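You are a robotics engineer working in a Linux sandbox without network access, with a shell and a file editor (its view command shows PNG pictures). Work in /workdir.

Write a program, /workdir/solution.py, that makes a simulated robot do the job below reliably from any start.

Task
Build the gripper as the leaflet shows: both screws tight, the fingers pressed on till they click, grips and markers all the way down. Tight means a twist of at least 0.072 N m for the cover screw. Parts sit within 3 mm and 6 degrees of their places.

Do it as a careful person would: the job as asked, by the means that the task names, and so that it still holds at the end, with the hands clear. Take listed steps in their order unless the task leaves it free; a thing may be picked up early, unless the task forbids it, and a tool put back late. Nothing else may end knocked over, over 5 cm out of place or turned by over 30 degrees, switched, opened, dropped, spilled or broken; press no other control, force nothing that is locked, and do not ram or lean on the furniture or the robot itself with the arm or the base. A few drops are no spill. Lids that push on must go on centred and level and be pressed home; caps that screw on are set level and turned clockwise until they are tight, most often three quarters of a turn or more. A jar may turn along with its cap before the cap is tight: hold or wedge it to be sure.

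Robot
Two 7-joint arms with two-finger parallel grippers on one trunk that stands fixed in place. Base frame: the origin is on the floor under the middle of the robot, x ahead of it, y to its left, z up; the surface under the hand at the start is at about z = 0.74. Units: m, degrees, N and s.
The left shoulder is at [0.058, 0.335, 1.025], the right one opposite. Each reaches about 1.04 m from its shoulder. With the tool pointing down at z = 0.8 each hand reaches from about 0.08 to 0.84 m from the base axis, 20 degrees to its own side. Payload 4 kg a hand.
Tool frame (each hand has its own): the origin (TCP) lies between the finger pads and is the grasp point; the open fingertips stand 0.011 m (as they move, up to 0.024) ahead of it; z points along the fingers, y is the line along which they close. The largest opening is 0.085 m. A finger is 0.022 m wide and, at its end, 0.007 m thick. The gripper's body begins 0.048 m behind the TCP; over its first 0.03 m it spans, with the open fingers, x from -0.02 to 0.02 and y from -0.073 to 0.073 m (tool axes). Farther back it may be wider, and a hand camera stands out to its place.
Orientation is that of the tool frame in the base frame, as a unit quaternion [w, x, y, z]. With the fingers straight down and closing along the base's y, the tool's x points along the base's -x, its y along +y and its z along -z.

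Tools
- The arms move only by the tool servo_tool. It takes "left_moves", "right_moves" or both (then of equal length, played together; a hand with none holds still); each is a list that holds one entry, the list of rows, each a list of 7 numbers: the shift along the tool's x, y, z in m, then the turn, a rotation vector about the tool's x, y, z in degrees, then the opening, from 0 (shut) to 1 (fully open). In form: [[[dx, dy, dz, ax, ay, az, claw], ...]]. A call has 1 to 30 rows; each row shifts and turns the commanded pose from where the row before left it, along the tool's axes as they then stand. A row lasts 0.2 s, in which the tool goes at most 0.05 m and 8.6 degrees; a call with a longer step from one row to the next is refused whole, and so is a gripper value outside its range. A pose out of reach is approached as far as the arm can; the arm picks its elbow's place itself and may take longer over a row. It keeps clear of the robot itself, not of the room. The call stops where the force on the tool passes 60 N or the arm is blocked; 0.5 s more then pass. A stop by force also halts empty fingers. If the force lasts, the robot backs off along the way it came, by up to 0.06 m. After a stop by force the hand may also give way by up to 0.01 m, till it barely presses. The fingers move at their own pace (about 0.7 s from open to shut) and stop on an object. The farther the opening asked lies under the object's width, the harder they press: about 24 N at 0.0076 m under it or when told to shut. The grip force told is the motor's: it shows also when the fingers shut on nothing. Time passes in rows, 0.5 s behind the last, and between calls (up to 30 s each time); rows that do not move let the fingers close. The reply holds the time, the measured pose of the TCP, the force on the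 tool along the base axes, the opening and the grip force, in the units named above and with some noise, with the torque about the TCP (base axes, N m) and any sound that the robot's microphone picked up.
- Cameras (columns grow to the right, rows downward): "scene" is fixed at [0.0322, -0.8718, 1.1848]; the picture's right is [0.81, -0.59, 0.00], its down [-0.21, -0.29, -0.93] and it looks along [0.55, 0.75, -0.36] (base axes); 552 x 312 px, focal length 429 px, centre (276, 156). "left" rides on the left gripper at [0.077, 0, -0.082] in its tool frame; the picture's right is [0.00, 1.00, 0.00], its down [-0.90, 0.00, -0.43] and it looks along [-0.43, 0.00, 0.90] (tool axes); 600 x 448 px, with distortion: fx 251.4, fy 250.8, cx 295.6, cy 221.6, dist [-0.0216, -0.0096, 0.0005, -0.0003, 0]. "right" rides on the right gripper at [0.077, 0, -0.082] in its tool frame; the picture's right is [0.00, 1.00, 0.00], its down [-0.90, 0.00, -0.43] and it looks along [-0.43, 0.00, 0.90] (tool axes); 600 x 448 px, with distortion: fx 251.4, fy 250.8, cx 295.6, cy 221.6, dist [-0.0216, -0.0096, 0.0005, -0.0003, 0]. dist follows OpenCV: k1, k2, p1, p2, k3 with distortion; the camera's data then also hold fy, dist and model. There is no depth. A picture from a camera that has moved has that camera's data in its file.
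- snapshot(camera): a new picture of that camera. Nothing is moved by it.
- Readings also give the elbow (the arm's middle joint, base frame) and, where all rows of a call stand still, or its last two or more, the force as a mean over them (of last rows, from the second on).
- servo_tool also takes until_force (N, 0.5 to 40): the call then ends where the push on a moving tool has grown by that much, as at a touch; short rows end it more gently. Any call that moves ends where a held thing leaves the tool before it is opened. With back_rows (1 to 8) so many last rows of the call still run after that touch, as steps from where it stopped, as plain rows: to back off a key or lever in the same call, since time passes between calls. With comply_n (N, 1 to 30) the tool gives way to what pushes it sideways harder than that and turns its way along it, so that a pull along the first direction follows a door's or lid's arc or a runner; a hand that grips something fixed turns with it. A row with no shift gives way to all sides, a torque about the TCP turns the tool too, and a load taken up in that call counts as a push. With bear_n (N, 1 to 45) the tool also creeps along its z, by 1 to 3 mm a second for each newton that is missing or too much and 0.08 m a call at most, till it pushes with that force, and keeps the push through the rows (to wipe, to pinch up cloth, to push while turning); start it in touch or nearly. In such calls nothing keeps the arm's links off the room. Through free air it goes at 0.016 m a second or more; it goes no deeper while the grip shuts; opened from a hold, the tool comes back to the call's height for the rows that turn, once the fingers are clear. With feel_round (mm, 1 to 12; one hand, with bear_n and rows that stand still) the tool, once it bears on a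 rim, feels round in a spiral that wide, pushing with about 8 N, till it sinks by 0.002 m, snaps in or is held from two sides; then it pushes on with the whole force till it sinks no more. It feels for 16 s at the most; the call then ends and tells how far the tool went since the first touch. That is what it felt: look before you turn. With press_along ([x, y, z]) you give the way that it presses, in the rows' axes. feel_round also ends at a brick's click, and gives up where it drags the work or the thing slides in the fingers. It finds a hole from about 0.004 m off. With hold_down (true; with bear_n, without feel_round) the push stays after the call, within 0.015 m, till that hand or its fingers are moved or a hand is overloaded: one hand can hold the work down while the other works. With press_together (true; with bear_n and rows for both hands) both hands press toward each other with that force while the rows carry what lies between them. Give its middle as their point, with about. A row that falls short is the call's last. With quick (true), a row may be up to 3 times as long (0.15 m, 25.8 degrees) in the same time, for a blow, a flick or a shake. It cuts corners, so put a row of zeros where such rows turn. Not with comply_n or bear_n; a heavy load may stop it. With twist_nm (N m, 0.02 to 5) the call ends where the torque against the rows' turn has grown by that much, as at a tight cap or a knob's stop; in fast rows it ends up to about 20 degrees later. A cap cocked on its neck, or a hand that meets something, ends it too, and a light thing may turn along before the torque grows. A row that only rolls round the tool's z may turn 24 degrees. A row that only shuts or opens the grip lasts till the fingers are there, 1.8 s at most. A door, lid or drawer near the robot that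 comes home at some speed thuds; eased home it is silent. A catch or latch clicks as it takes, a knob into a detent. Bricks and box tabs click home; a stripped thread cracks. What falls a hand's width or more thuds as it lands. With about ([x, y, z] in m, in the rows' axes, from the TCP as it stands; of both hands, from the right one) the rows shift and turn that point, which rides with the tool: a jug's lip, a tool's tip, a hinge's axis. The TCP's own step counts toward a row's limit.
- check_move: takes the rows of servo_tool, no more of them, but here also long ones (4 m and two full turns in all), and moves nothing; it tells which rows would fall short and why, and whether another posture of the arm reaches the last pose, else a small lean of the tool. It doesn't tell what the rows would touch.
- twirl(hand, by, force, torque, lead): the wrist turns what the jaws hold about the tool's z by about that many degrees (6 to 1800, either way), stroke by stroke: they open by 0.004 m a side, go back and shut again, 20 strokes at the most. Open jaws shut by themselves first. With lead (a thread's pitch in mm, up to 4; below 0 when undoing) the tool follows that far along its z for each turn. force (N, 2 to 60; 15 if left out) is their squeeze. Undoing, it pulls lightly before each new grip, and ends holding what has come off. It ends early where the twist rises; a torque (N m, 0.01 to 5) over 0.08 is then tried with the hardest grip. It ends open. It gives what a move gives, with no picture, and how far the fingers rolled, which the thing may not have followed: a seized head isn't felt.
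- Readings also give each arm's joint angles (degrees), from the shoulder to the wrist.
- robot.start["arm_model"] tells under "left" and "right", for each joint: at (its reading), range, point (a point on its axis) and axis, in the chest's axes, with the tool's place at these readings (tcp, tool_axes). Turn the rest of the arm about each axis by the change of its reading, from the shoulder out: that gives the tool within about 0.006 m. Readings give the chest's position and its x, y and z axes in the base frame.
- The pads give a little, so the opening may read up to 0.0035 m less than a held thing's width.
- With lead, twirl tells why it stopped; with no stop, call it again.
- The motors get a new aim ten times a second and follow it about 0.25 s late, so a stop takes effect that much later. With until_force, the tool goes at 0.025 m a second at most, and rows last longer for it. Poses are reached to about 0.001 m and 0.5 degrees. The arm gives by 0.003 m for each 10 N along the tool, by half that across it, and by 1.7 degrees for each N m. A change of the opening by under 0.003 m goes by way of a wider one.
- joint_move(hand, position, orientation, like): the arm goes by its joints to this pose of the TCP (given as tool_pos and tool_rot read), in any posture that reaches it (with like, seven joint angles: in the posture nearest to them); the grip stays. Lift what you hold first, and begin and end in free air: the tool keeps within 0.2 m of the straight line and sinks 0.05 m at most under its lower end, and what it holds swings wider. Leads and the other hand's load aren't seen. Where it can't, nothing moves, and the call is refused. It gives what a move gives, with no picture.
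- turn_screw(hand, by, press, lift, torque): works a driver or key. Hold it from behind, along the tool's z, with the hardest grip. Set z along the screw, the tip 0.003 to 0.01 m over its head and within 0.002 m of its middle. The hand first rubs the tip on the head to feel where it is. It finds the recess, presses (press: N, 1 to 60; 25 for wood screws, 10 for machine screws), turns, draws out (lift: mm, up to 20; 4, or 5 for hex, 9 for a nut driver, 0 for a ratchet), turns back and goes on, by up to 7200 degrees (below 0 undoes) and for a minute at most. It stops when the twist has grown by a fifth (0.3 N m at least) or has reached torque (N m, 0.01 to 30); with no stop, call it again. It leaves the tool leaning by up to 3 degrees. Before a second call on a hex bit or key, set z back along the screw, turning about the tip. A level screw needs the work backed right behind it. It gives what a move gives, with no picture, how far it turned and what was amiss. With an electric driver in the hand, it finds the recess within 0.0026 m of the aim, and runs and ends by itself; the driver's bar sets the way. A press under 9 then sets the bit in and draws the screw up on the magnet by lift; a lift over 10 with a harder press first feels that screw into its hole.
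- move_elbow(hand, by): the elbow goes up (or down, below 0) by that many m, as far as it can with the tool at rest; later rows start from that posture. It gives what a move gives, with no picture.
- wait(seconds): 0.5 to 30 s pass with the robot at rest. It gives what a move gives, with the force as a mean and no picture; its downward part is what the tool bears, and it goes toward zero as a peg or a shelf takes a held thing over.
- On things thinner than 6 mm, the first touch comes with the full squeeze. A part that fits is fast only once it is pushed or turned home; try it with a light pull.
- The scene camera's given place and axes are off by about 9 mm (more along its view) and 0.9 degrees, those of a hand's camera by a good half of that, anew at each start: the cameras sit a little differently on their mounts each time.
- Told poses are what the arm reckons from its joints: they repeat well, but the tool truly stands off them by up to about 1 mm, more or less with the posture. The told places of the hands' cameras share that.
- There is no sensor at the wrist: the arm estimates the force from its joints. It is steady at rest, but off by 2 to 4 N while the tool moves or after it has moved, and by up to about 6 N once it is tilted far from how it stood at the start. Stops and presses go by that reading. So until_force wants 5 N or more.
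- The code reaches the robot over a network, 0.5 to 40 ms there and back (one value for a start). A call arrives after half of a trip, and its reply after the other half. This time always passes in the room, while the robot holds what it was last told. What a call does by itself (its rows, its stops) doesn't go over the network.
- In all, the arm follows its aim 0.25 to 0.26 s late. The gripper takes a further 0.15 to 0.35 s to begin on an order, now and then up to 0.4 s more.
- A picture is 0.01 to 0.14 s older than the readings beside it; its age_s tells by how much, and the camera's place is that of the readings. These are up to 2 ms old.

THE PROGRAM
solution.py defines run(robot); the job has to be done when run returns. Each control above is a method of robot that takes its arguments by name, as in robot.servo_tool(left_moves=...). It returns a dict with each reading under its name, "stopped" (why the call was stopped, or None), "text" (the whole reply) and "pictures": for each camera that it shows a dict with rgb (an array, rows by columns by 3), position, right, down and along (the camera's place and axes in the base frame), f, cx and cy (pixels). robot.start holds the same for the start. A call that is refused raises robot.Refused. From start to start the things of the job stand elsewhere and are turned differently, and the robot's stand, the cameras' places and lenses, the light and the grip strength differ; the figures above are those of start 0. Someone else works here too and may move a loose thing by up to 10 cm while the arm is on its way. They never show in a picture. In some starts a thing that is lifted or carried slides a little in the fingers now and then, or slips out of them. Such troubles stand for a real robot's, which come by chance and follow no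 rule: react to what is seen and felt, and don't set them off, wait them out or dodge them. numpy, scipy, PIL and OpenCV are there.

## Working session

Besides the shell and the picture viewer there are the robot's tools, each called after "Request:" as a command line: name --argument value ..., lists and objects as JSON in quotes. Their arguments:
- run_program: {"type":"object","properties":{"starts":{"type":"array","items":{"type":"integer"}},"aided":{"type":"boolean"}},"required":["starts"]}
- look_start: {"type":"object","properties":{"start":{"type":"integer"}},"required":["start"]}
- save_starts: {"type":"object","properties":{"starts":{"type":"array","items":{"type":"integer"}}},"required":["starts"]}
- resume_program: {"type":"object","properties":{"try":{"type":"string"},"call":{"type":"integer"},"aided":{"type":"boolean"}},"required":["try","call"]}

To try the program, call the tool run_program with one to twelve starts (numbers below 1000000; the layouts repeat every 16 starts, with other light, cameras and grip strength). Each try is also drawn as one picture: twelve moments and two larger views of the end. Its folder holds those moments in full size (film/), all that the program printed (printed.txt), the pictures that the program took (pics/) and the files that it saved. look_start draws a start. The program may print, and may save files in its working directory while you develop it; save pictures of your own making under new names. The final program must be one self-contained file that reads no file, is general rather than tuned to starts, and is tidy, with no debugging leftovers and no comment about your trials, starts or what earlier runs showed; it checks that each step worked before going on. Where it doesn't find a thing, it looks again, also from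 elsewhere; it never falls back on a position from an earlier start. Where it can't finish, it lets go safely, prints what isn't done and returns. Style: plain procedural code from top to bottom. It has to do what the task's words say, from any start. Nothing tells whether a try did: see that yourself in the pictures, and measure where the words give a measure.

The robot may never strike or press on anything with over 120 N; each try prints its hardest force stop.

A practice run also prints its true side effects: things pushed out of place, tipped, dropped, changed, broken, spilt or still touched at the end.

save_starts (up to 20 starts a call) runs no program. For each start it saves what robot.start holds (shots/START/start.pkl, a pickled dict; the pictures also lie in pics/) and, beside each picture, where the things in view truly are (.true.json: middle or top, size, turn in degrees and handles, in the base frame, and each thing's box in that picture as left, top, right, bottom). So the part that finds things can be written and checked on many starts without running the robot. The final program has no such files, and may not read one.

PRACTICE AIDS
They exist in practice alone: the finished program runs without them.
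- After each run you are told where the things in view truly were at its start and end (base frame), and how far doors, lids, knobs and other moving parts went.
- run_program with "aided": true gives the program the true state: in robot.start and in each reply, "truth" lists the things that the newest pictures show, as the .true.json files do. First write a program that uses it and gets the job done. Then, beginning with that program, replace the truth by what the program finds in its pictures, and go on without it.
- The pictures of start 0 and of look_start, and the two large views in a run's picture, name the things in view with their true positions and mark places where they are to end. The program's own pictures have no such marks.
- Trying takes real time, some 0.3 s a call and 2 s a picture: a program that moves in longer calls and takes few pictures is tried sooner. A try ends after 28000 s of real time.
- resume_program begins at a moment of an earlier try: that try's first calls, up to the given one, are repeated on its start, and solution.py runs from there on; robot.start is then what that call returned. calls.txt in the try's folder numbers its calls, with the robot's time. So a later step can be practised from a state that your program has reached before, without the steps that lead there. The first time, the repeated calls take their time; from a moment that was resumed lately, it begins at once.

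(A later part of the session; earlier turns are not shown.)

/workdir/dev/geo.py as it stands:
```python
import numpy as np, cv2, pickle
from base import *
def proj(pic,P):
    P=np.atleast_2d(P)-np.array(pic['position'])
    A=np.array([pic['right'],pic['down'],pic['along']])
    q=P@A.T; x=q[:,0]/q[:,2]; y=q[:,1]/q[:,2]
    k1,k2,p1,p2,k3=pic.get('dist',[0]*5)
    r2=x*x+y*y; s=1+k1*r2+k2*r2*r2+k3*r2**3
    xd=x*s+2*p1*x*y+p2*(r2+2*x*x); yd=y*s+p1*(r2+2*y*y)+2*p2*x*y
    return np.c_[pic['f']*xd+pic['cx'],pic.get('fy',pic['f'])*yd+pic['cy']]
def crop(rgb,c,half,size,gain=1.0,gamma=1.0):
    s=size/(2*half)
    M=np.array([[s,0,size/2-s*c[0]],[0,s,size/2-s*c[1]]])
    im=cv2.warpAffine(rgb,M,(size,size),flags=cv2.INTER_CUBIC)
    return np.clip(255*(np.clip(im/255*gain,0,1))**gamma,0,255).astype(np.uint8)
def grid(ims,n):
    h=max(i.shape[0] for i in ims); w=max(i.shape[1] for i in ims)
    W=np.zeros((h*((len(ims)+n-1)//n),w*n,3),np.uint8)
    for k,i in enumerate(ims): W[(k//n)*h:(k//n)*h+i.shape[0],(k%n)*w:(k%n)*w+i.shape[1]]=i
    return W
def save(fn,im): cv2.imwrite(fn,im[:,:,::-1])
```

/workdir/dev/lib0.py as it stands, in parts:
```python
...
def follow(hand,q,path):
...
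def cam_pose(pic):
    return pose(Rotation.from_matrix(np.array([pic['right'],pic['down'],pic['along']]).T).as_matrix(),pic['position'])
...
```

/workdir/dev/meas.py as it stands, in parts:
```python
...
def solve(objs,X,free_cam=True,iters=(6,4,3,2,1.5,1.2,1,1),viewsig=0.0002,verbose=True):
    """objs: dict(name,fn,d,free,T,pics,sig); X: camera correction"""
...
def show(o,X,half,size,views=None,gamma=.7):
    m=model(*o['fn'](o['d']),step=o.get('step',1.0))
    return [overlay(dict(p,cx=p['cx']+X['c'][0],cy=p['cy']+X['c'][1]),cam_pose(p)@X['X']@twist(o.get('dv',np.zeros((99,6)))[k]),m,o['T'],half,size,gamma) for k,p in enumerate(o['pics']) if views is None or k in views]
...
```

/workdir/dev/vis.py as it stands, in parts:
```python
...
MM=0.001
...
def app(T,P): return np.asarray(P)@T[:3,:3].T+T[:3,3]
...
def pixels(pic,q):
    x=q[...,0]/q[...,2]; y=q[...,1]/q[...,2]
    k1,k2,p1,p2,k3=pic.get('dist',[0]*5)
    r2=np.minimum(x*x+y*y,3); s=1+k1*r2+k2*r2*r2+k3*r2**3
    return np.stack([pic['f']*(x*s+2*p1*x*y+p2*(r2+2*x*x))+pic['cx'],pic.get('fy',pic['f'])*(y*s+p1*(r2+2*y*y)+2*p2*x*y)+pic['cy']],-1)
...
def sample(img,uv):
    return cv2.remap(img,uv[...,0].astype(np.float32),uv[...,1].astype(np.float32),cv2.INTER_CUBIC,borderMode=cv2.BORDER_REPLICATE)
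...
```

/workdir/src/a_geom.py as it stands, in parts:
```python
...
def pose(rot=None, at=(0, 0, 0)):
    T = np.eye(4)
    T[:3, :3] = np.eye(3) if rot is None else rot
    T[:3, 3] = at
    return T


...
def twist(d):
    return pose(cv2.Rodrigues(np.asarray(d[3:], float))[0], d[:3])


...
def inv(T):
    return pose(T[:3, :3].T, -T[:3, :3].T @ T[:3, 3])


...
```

View /workdir/v/a.png

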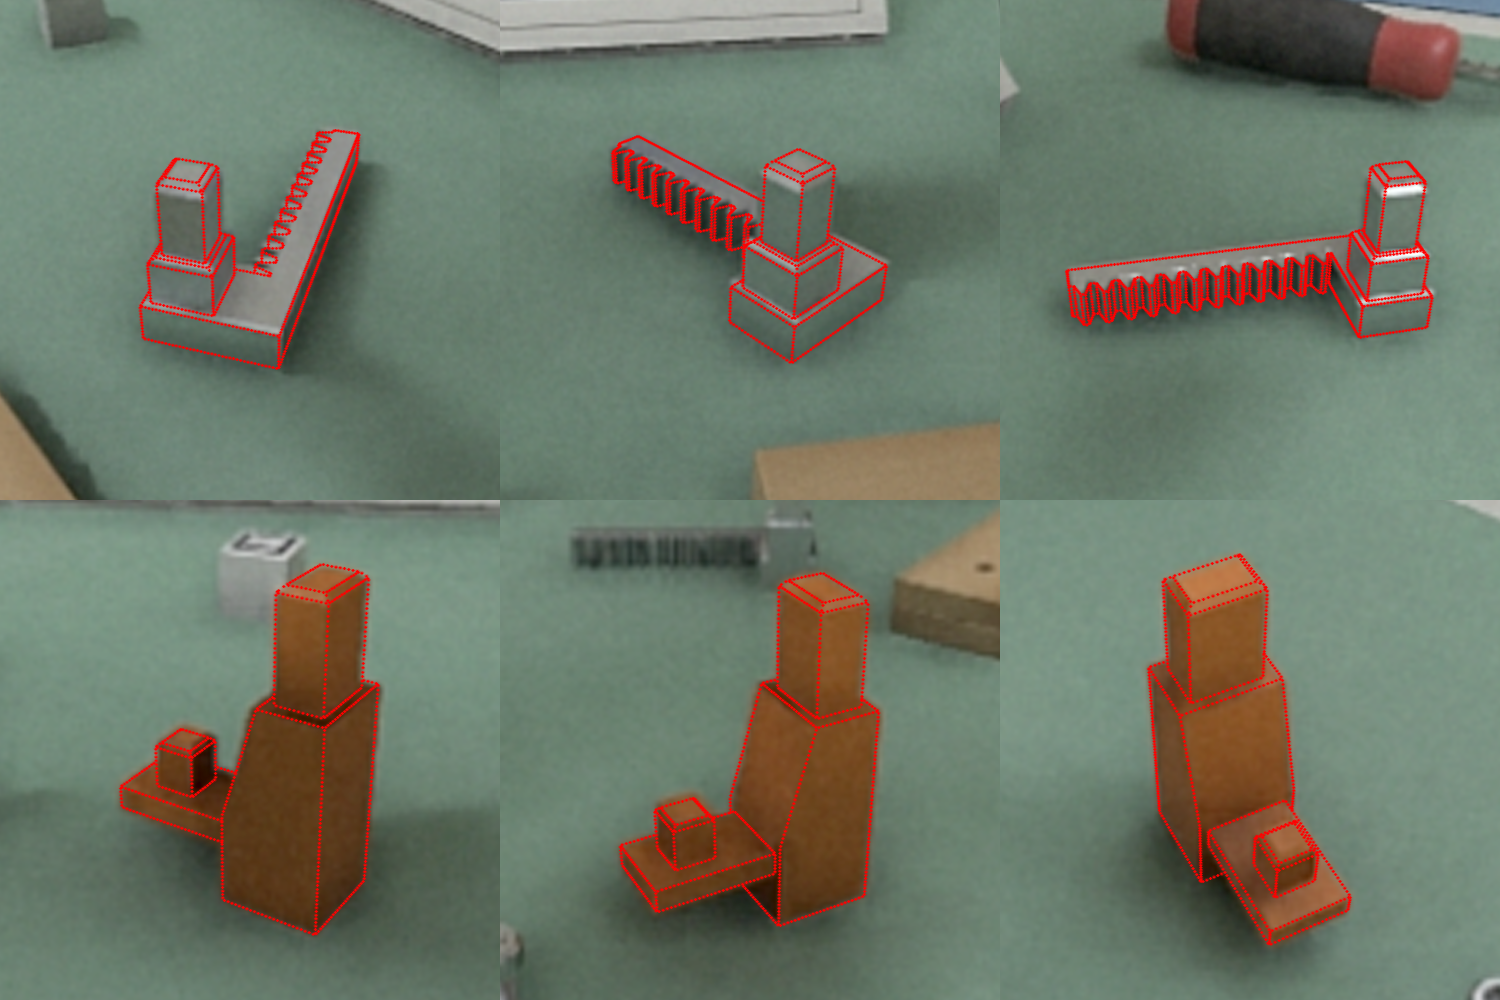

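View /workdir/v/b.png

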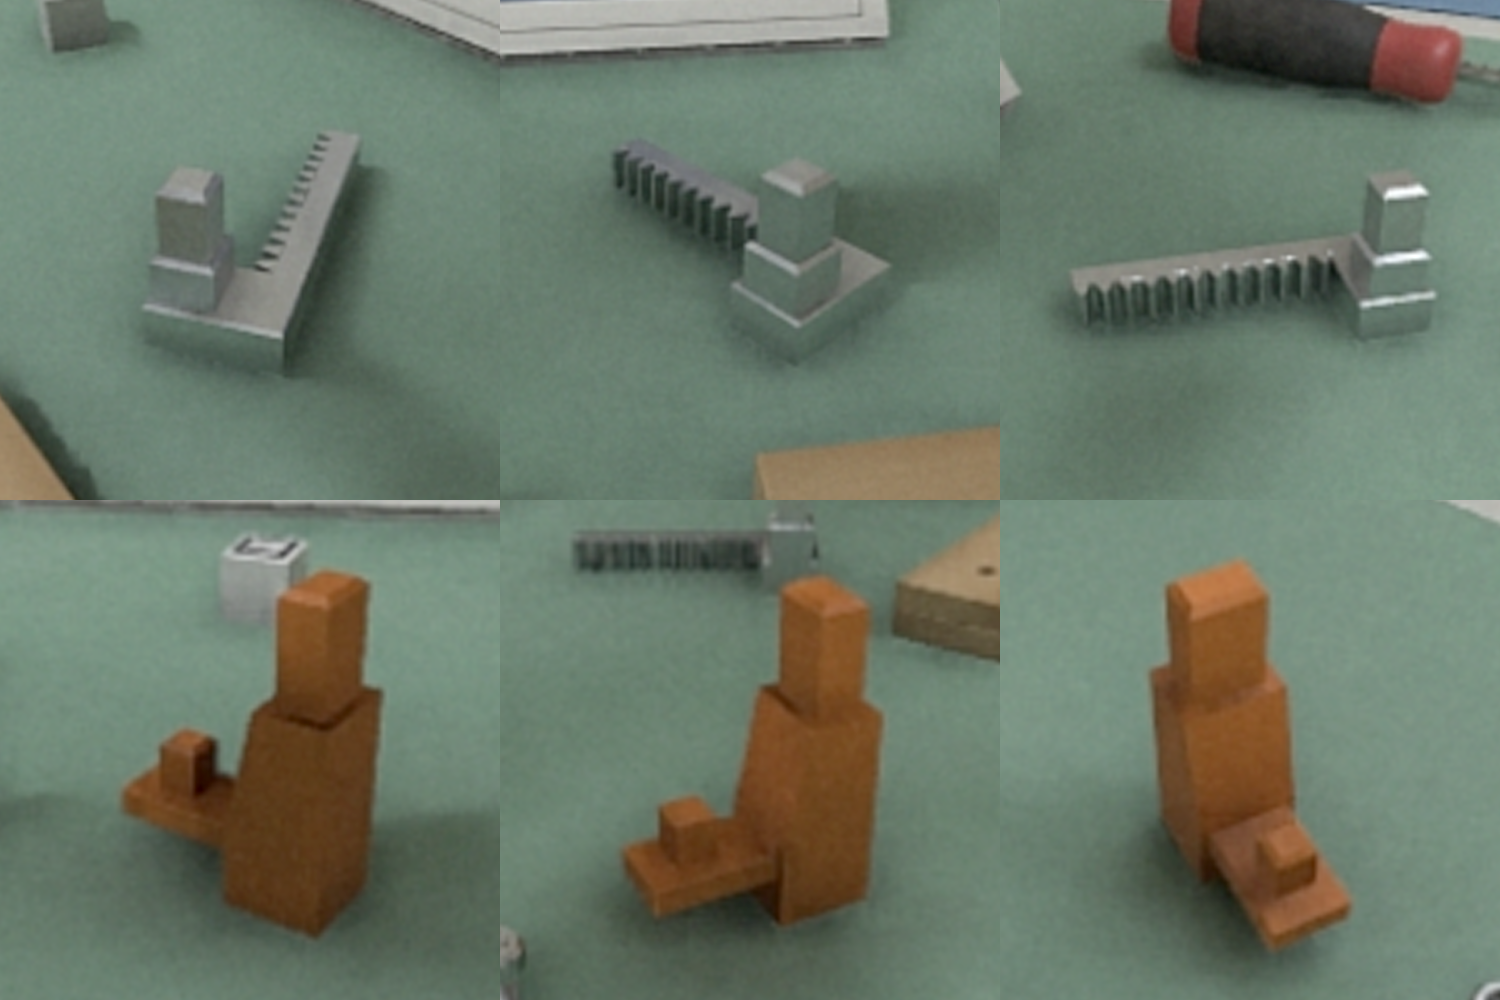

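```bash
cd /workdir
cat > dev/m3.py <<'EOF'
from meas import *
X,O=pickle.load(open('dev/m2.pkl','rb'))
O['rack']['d'].update(top=33,t0=10.6); O['finger']['d'].update(H=53,lz0=11,lz1=15,pz=22.5)
O['servo']['d'].update(top=43.5)
fixed=dict(rack=['pitch'],finger=['x1'],servo=[],grip=[],marker=[],screw=[],pinion=[],block=[])
import shapes0
for k in fixed:
    o=O[k]; o['step']=.5; o['sig']=(2e-5,2e-4)
    if k in('pinion',):
        best=None
        for a in np.arange(0,25,4):
            oo=dict(o,T=o['T']@pose(rz(a)),d=dict(o['d'])); solve([oo],X,free_cam=False,iters=(2,1.5,1),viewsig=3e-5,verbose=False)
            print(a,Rot.from_matrix(oo['T'][:3,:3]).as_euler('xyz',degrees=True)[2].round(1),end='; ')
        print()
    if k=='block':
        pic=o['pics'][0]; o['T']=pose(rz(90),[0.588,-0.345,0.74]); solve([o],X,free_cam=False,iters=(12,10,8,6,5,4),viewsig=1e-6,verbose=False)
    solve([o],X,free_cam=False,iters=(2.5,2,1.5),viewsig=3e-5,verbose=False)
    o['free']=[q for q in o['d'] if q not in fixed[k]]
    solve([o],X,free_cam=False,iters=(2,2,1.5,1.5,1.2,1.2,1,1),viewsig=3e-5)
ims=[]
for k in ('servo','grip','marker','screw','pinion'):
    o=O[k]; n=len(o['pics']); ims+=show(o,X,dict(servo=60,screw=22).get(k,32),300,(1,n-2),.6)
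    for v in (n-2,):
        pic=o['pics'][v]; M=inv(cam_pose(pic)@X['X'])@o['T']; m=o['m']; uv=pixels(pic,app(M,m['P']))
        ims.append(crop(pic['rgb'],(uv.min(0)+uv.max(0))/2,dict(servo=60,screw=22).get(k,32),300,gamma=.6)[::-1,::-1])
ims+=show(O['block'],X,80,300,(0,1))
save('v/a.png',grid(ims,6))
pickle.dump((X,O),open('dev/m3.pkl','wb'))
EOF
python3 dev/m3.py | grep -v ^cam
```

```text
rack [ 636.3 -325.5  740. ] [-0.  -0.  34.8] {'x0': -7.76, 'x1': 63.64, 'y0': -18.87, 'y1': -12.49, 'H': 9.08, 'bx': 8.03, 'by': 7.17, 'nx': 6.03, 'ny': 5.97, 'nz': 18.66, 'nc': 1.01, 'qx': 4.54, 'qy': 4.54, 'top': 32.73, 'c': 1.2, 't0': 10.14, 'w0': 1.84, 'w1': 0.63, 'ty': -9.23}
finger [ 557.8 -203.8  739.9] [   0.    -0.  -117.6] {'x0': -8.7, 'W': 8.51, 'z1': 12.89, 'z2': 35.39, 'x2': -3.98, 't0': -1.8, 't1': 6.25, 'tw': 6.02, 'H': 53.41, 'c': 1.19, 'l0': -29.95, 'lw': 6.95, 'lz0': 8.64, 'lz1': 13.06, 'px': -21.09, 'pw': 3.46, 'pz': 21.42, 'pc': 0.05}
servo [588.5 138.2 740. ] [  -0.    -0.  -103.1] {'L': 20.01, 'W': 10.98, 'H': 31.49, 'cr': 4.88, 'cz': 33.08, 'r': 2.97, 'top': 43.25, 'c': 1.04}
grip [ 626.1 -110.8  739.9] [ 0.  -0.  94.6] {'L': 8.09, 'W': 9.98, 'H': 23.38, 'c': 1.97}
marker [ 683.1 -191.6  739.9] [  0.   -0.  -15.8] {'L': 8.98, 'H': 17.36, 'a': 7.16, 'b': 5.17, 'x1': -2.97, 'x2': -1.09}
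screw [ 592.  -262.9  740. ] [  -0.     0.  -108.2] {'r': 1.82, 'z': 14.76, 'R': 4.0, 'H': 19.53, 'c': 0.76}
0 -69.0; 4 -63.1; 8 -57.7; 12 -56.5; 16 -55.6; 20 -51.7; 24 -45.1; 
pinion [ 499.  -485.1  740. ] [ -0.   -0.  -69.4] {'r': 8.5, 'R': 11.7, 'H': 9.2, 'tz': 7.64, 'w0': 0.84, 'w1': 1.64, 'hr': 2.94}
block [ 587.7 -350.   740. ] [ 0.  -0.  90.1] {'L': 39.87, 'W': 15.22, 'H': 14.18, 'hr': 2.91, 'hx': 20.02}
```

View /workdir/v/a.png

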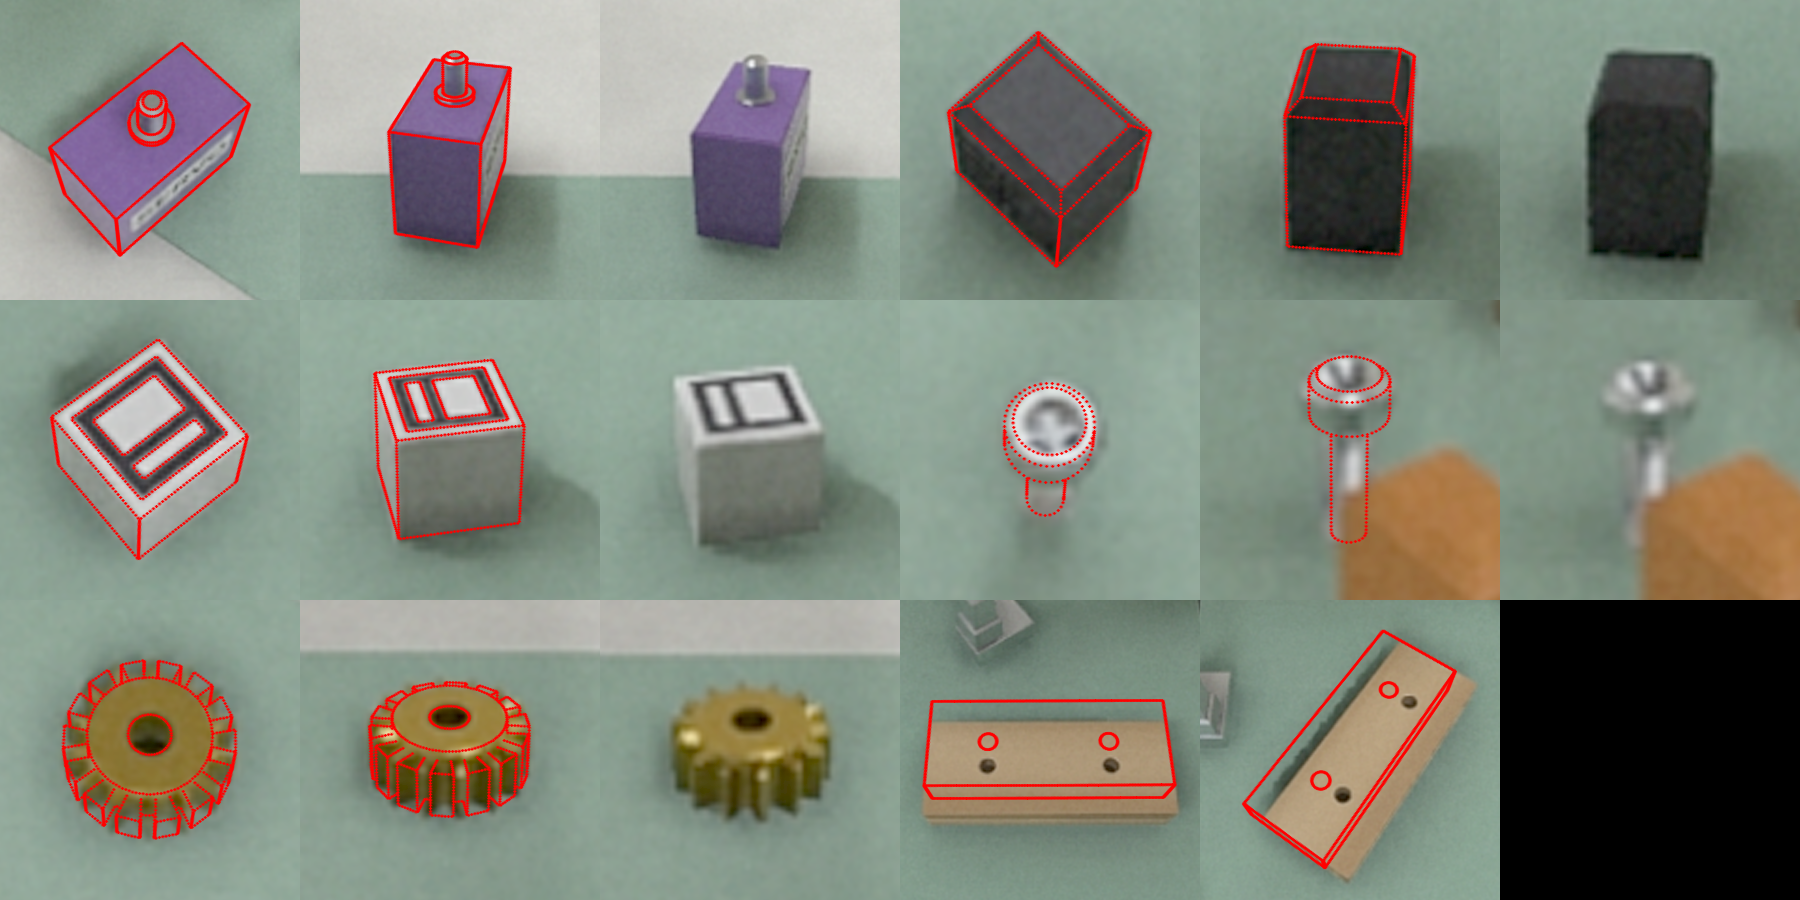

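```bash
cd /workdir; cat > dev/m4.py <<'EOF'
from meas import *
X,O=pickle.load(open('dev/m3.pkl','rb'))
def ortho(o,z,x0,x1,y0,y1,res,views):
    xs,ys=np.meshgrid(np.arange(x0,x1,res),np.arange(y1,y0,-res)); P=np.stack([xs,ys,xs*0+z],-1)*MM; acc=0
    for v in views:
        pic=o['pics'][v]; M=inv(cam_pose(pic)@X['X']@twist(o['dv'][v]))@o['T']
        acc=acc+sample(pic['rgb'].astype(np.float32),pixels(pic,app(M,P))+X['c'])
    im=np.clip(acc/len(views)*1.4,0,255).astype(np.uint8)
    for x in range(int(np.ceil(x0/5))*5,int(x1),5):
        for y in range(int(np.ceil(y0/5))*5,int(y1),5): cv2.circle(im,(int((x-x0)/res),int((y1-y)/res)),1,(255,0,0),-1)
    return im
save('v/a.png',grid([ortho(O['pinion'],z,-15,15,-15,15,.06,range(6)) for z in (9.2,7.5)]+[ortho(O['screw'],19.4,-7.5,7.5,-7.5,7.5,.03,range(6))],3))
a=cv2.imread('v/a.png'); b=ortho(O['rack'],9.1,-10,65,-22,10,.05,range(6))[:,:,::-1]
cv2.imwrite('v/a.png',np.vstack([a,b[:,:1500]]))
for k in ('housing','cover','rack','finger','servo','grip','marker'):
    o=O[k]; o['sig']=(1e-2,2e-4); solve([o],X,free_cam=False,iters=(1.5,1.2,1,1),viewsig=3e-5)
o=O['block']; o['T']=pose(rz(90),[0.578,-0.350,0.74]); o['dv']=[np.zeros(6)]*6; o['free']=[]; solve([o],X,free_cam=False,iters=(8,6,5,4,3,2),viewsig=1e-6,verbose=False)
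o['free']=list(o['d']);solve([o],X,free_cam=False,iters=(3,2,1.5,1),viewsig=1e-5)
pickle.dump((X,O),open('dev/m4.pkl','wb'))
EOF
python3 dev/m4.py | grep -v ^cam
```

```text
housing [379.3 -22.2 737.8] [ -0.    0.  112.4] {'W': 28.99, 'H': 51.86, 'floor': 6.83, 'gap': 20.64, 'gap2': 21.5, 'pz': 41.56, 'px': 45.17, 'py': 19.31, 'rl': 12.35, 'ry': 11.8, 'ry2': 11.99, 'rz': 13.32, 'hr': 2.62, 'hx': 60.11}
cover [545.   12.2 740.1] [ -0.   -0.  -86.1] {'W': 29.07, 'H': 7.06, 's0': 16.17, 's1': 48.08, 'sy': 6.52, 'hr': 2.73, 'hx': 60.04}
rack [ 636.3 -325.5  739.9] [-0.  -0.  34.8] {'x0': -7.72, 'x1': 63.63, 'y0': -18.87, 'y1': -12.5, 'H': 9.19, 'bx': 8.04, 'by': 7.16, 'nx': 6.03, 'ny': 5.97, 'nz': 18.74, 'nc': 1.01, 'qx': 4.54, 'qy': 4.54, 'top': 32.82, 'c': 1.2, 't0': 10.14, 'w0': 1.84, 'w1': 0.63, 'ty': -9.22}
finger [ 557.8 -203.8  739.2] [   0.    -0.  -117.6] {'x0': -8.65, 'W': 8.5, 'z1': 13.7, 'z2': 35.95, 'x2': -3.99, 't0': -1.8, 't1': 6.26, 'tw': 6.02, 'H': 53.99, 'c': 1.2, 'l0': -29.97, 'lw': 6.96, 'lz0': 9.18, 'lz1': 13.6, 'px': -21.09, 'pw': 3.47, 'pz': 21.97, 'pc': 0.03}
servo [588.5 138.2 740.2] [  -0.    -0.  -103.1] {'L': 20.01, 'W': 10.99, 'H': 31.38, 'cr': 4.9, 'cz': 32.97, 'r': 2.97, 'top': 43.16, 'c': 1.04}
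grip [ 626.2 -110.8  739.3] [-0.   0.  94.6] {'L': 8.07, 'W': 9.97, 'H': 23.79, 'c': 1.96}
marker [ 683.  -191.6  739. ] [  0.   -0.  -15.9] {'L': 8.96, 'H': 18.23, 'a': 7.16, 'b': 5.17, 'x1': -2.97, 'x2': -1.09}
block [ 579.3 -350.   740. ] [-0.   0.  90.1] {'L': 39.84, 'W': 15.86, 'H': 14.2, 'hr': 2.54, 'hx': 19.99}
```

View /workdir/v/a.png

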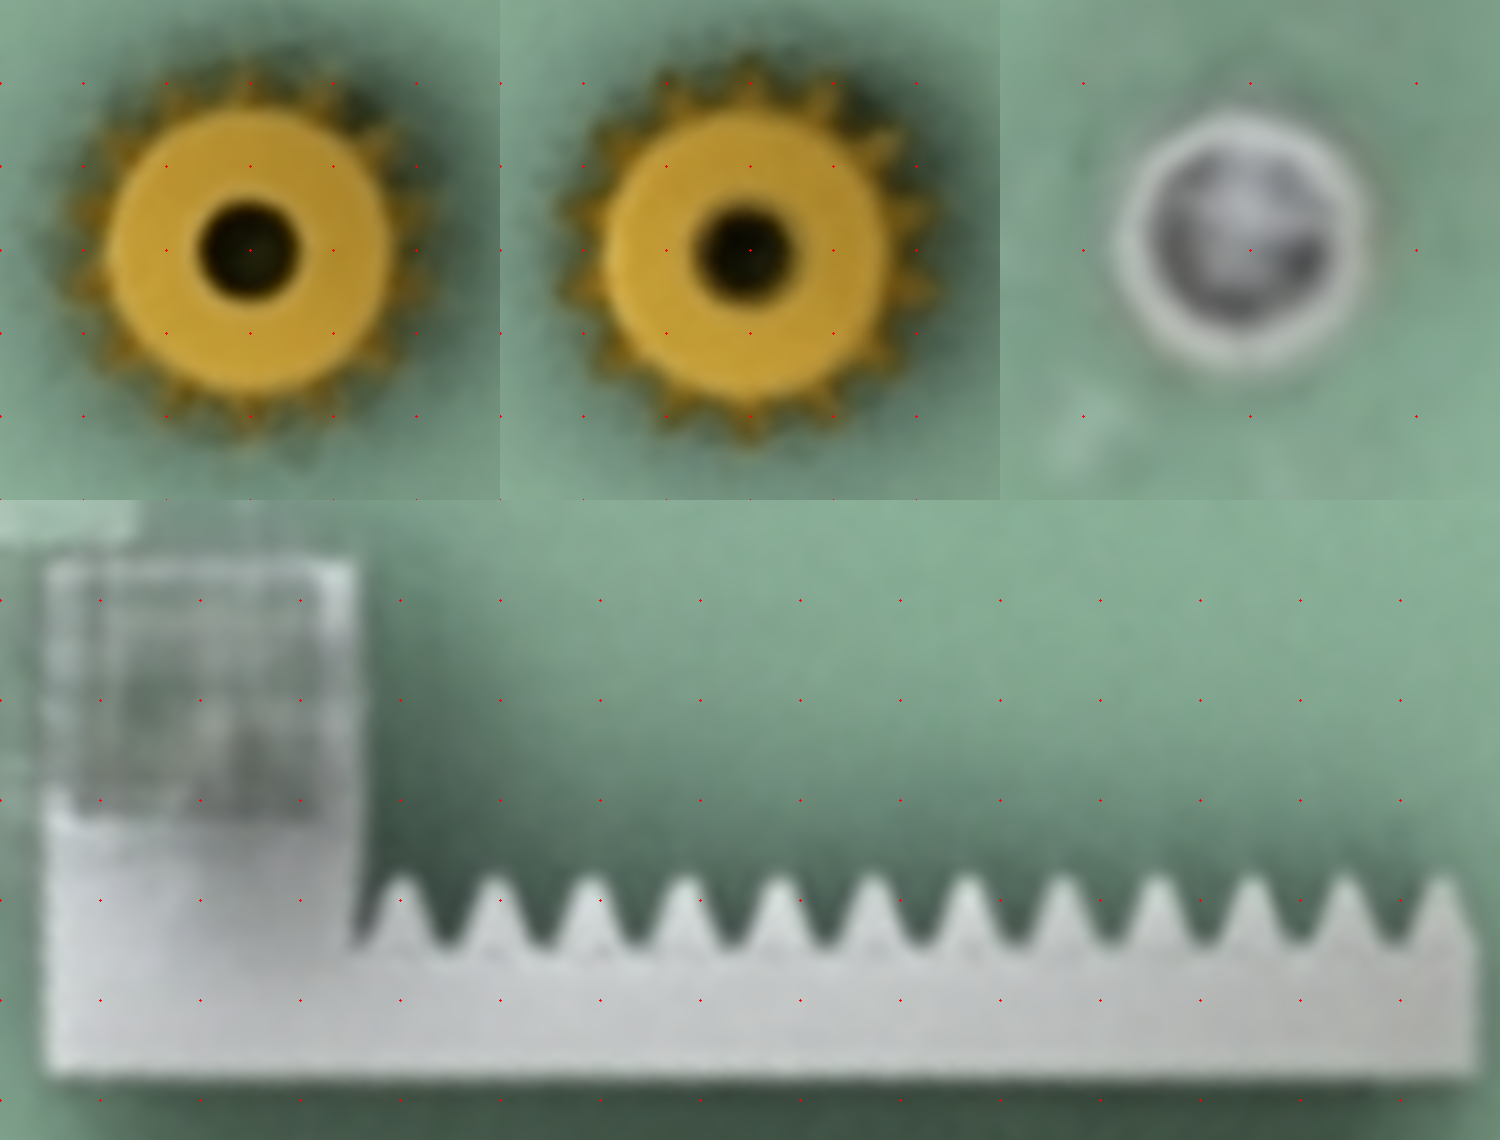

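```bash
cd /workdir
cat > dev/m5.py <<'EOF'
from meas import *
X,O=pickle.load(open('dev/m4.pkl','rb'))
o=O['grip']; ims=[]
for v,pic in enumerate(o['pics']):
    M=inv(cam_pose(pic)@X['X']@twist(o['dv'][v]))@o['T']; eye=inv(M)[:3,3]; print(v,(eye*1000).round())
    s=np.sign(eye[0])
    if abs(eye[0])<.04: continue
    ys,zs=np.meshgrid(np.arange(-12,12,.1),np.arange(26,-2,-.1)); P=np.stack([ys*0+8*s,ys,zs],-1)*MM
    im=np.clip(sample(pic['rgb'].astype(np.float32),pixels(pic,app(M,P))+X['c'])*4,0,255).astype(np.uint8)
    cv2.putText(im,'%d %+d'%(v,s),(5,20),0,.7,(255,0,0),2); ims.append(im)
l=pickle.load(open('runs/003_start0/leaf.pkl','rb'))
a=grid(ims,6)
b=[crop(l[9]['rgb'],c,28,480,gamma=.6)[::-1,::-1] for c in ((331,110),(258,98))]+[crop(l[4]['rgb'],(290,150),60,480,gamma=.6)[::-1,::-1]]
save('v/a.png',grid([a,grid(b,3)],1))
EOF
python3 dev/m5.py
```

```text
0 [-57.  13. 159.]
1 [-43. -39. 159.]
2 [  7. -59. 159.]
3 [ 52. -27. 159.]
4 [ 52.  27. 159.]
5 [  7.  58. 159.]
6 [-129.   58.  110.]
7 [-14. 145. 100.]
8 [116.  84. 109.]
```

View /workdir/v/a.png

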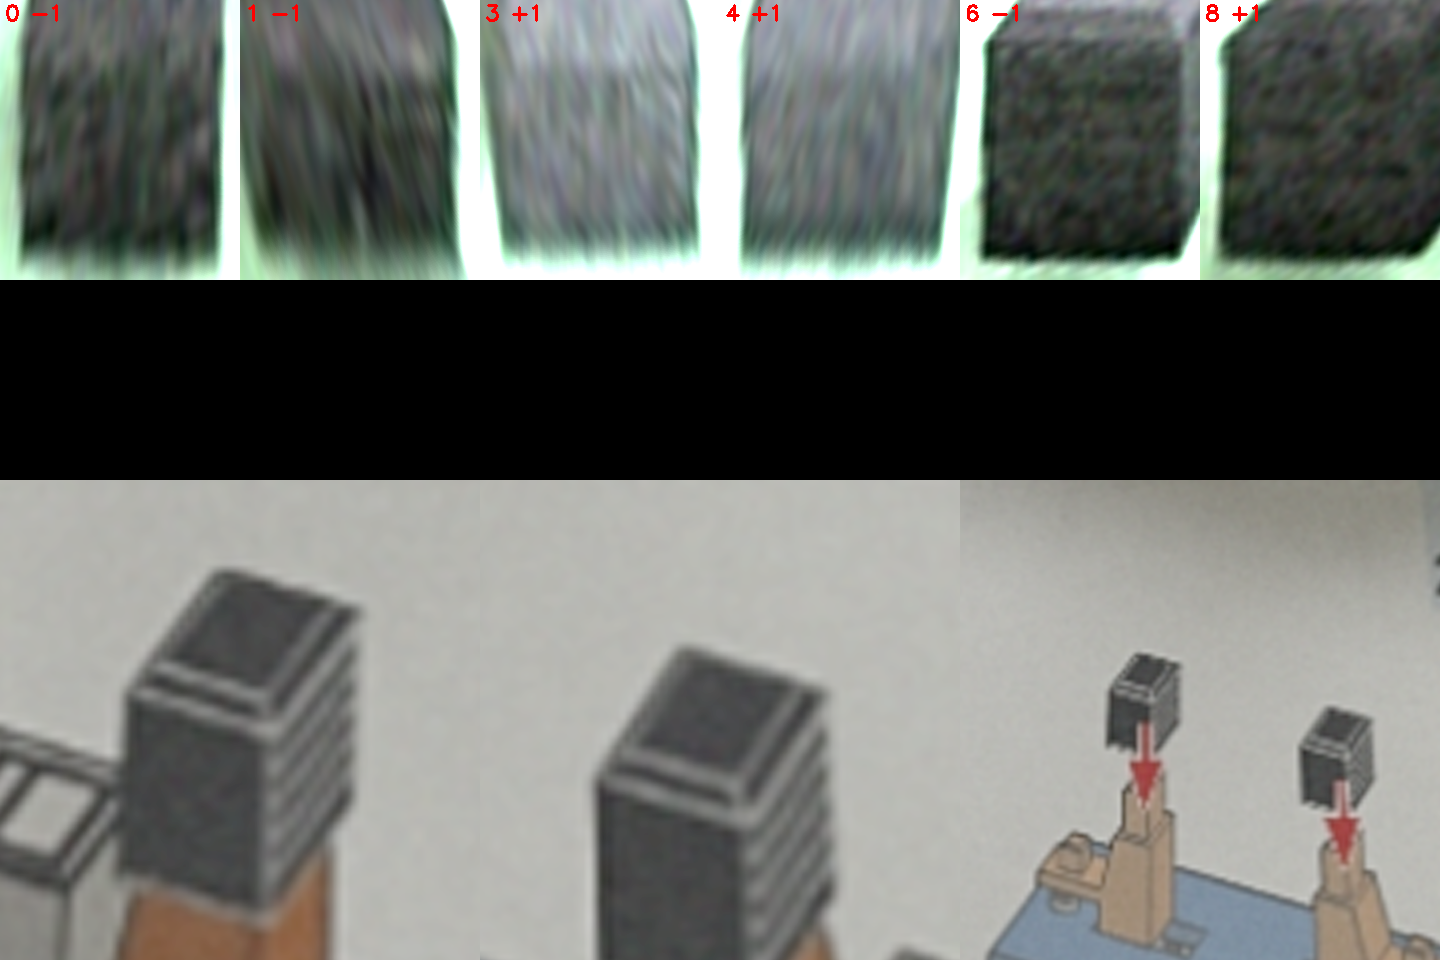

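```bash
cd /workdir; ls; cat src/a_geom.py; ls runs dev
```

```text
dev
pics
runs
shots
solution.py
src
start0
v
"""Builds the data gripper of the leaflet, guided by the two hand cameras."""
import cv2
import numpy as np
from scipy.spatial.transform import Rotation

MM = 0.001
HANDS = ("left", "right")
FULL_WIDTH = 0.0853
UP = np.array([0.0, 0.0, 1.0])
world = {}


class Trouble(Exception):
    """A step did not work; the caller may try it again."""


# ---------------------------------------------------------------- poses

def pose(rot=None, at=(0, 0, 0)):
    T = np.eye(4)
    T[:3, :3] = np.eye(3) if rot is None else rot
    T[:3, 3] = at
    return T


def shift(x=0.0, y=0.0, z=0.0):
    return pose(None, (x, y, z))


def turn(axis, degrees):
    return twist(np.r_[0, 0, 0, np.eye(3)["xyz".index(axis)] * np.radians(degrees)])


def twist(d):
    return pose(cv2.Rodrigues(np.asarray(d[3:], float))[0], d[:3])


def untwist(T):
    return np.r_[T[:3, 3], Rotation.from_matrix(T[:3, :3]).as_rotvec()]


def inv(T):
    return pose(T[:3, :3].T, -T[:3, :3].T @ T[:3, 3])


def moved(T, points):
    return np.asarray(points) @ T[:3, :3].T + T[:3, 3]


def angle(A, B):
    """Degrees between the orientations of two poses."""
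    return np.degrees(np.arccos(np.clip((np.sum(A[:3, :3] * B[:3, :3]) - 1) / 2, -1, 1)))


def lean(A, B=np.eye(4)):
    """Degrees between the z axes of two poses."""
    return np.degrees(np.arccos(np.clip(A[:3, 2] @ B[:3, 2], -1, 1)))


def heading(T):
    return np.degrees(np.arctan2(T[1, 0], T[0, 0]))


def norm(v):
    return np.linalg.norm(v, axis=-1)


def unit(v):
    return v / (norm(v)[..., None] + 1e-12)


DOWN = turn("y", 180)


def tool_down(at, yaw=0.0, tilt=0.0):
    """Fingers down at a point. At yaw 0 the camera is on the robot's side; tilt points the fingers away from it."""
    return shift(*at) @ turn("z", yaw) @ turn("y", -tilt) @ DOWN

dev:
__pycache__
base.py
geo.py
k1.py
kin.py
lib0.py
m1.pkl
m1.py
m2.pkl
m2.py
m3.pkl
m3.py
m4.pkl
m4.py
m5.py
meas.py
shapes0.py
v1.py
v2.py
vis.py

runs:
002_start0
003_start0
004_start0
005_start0
006_start0
007_start0
008_start0
```

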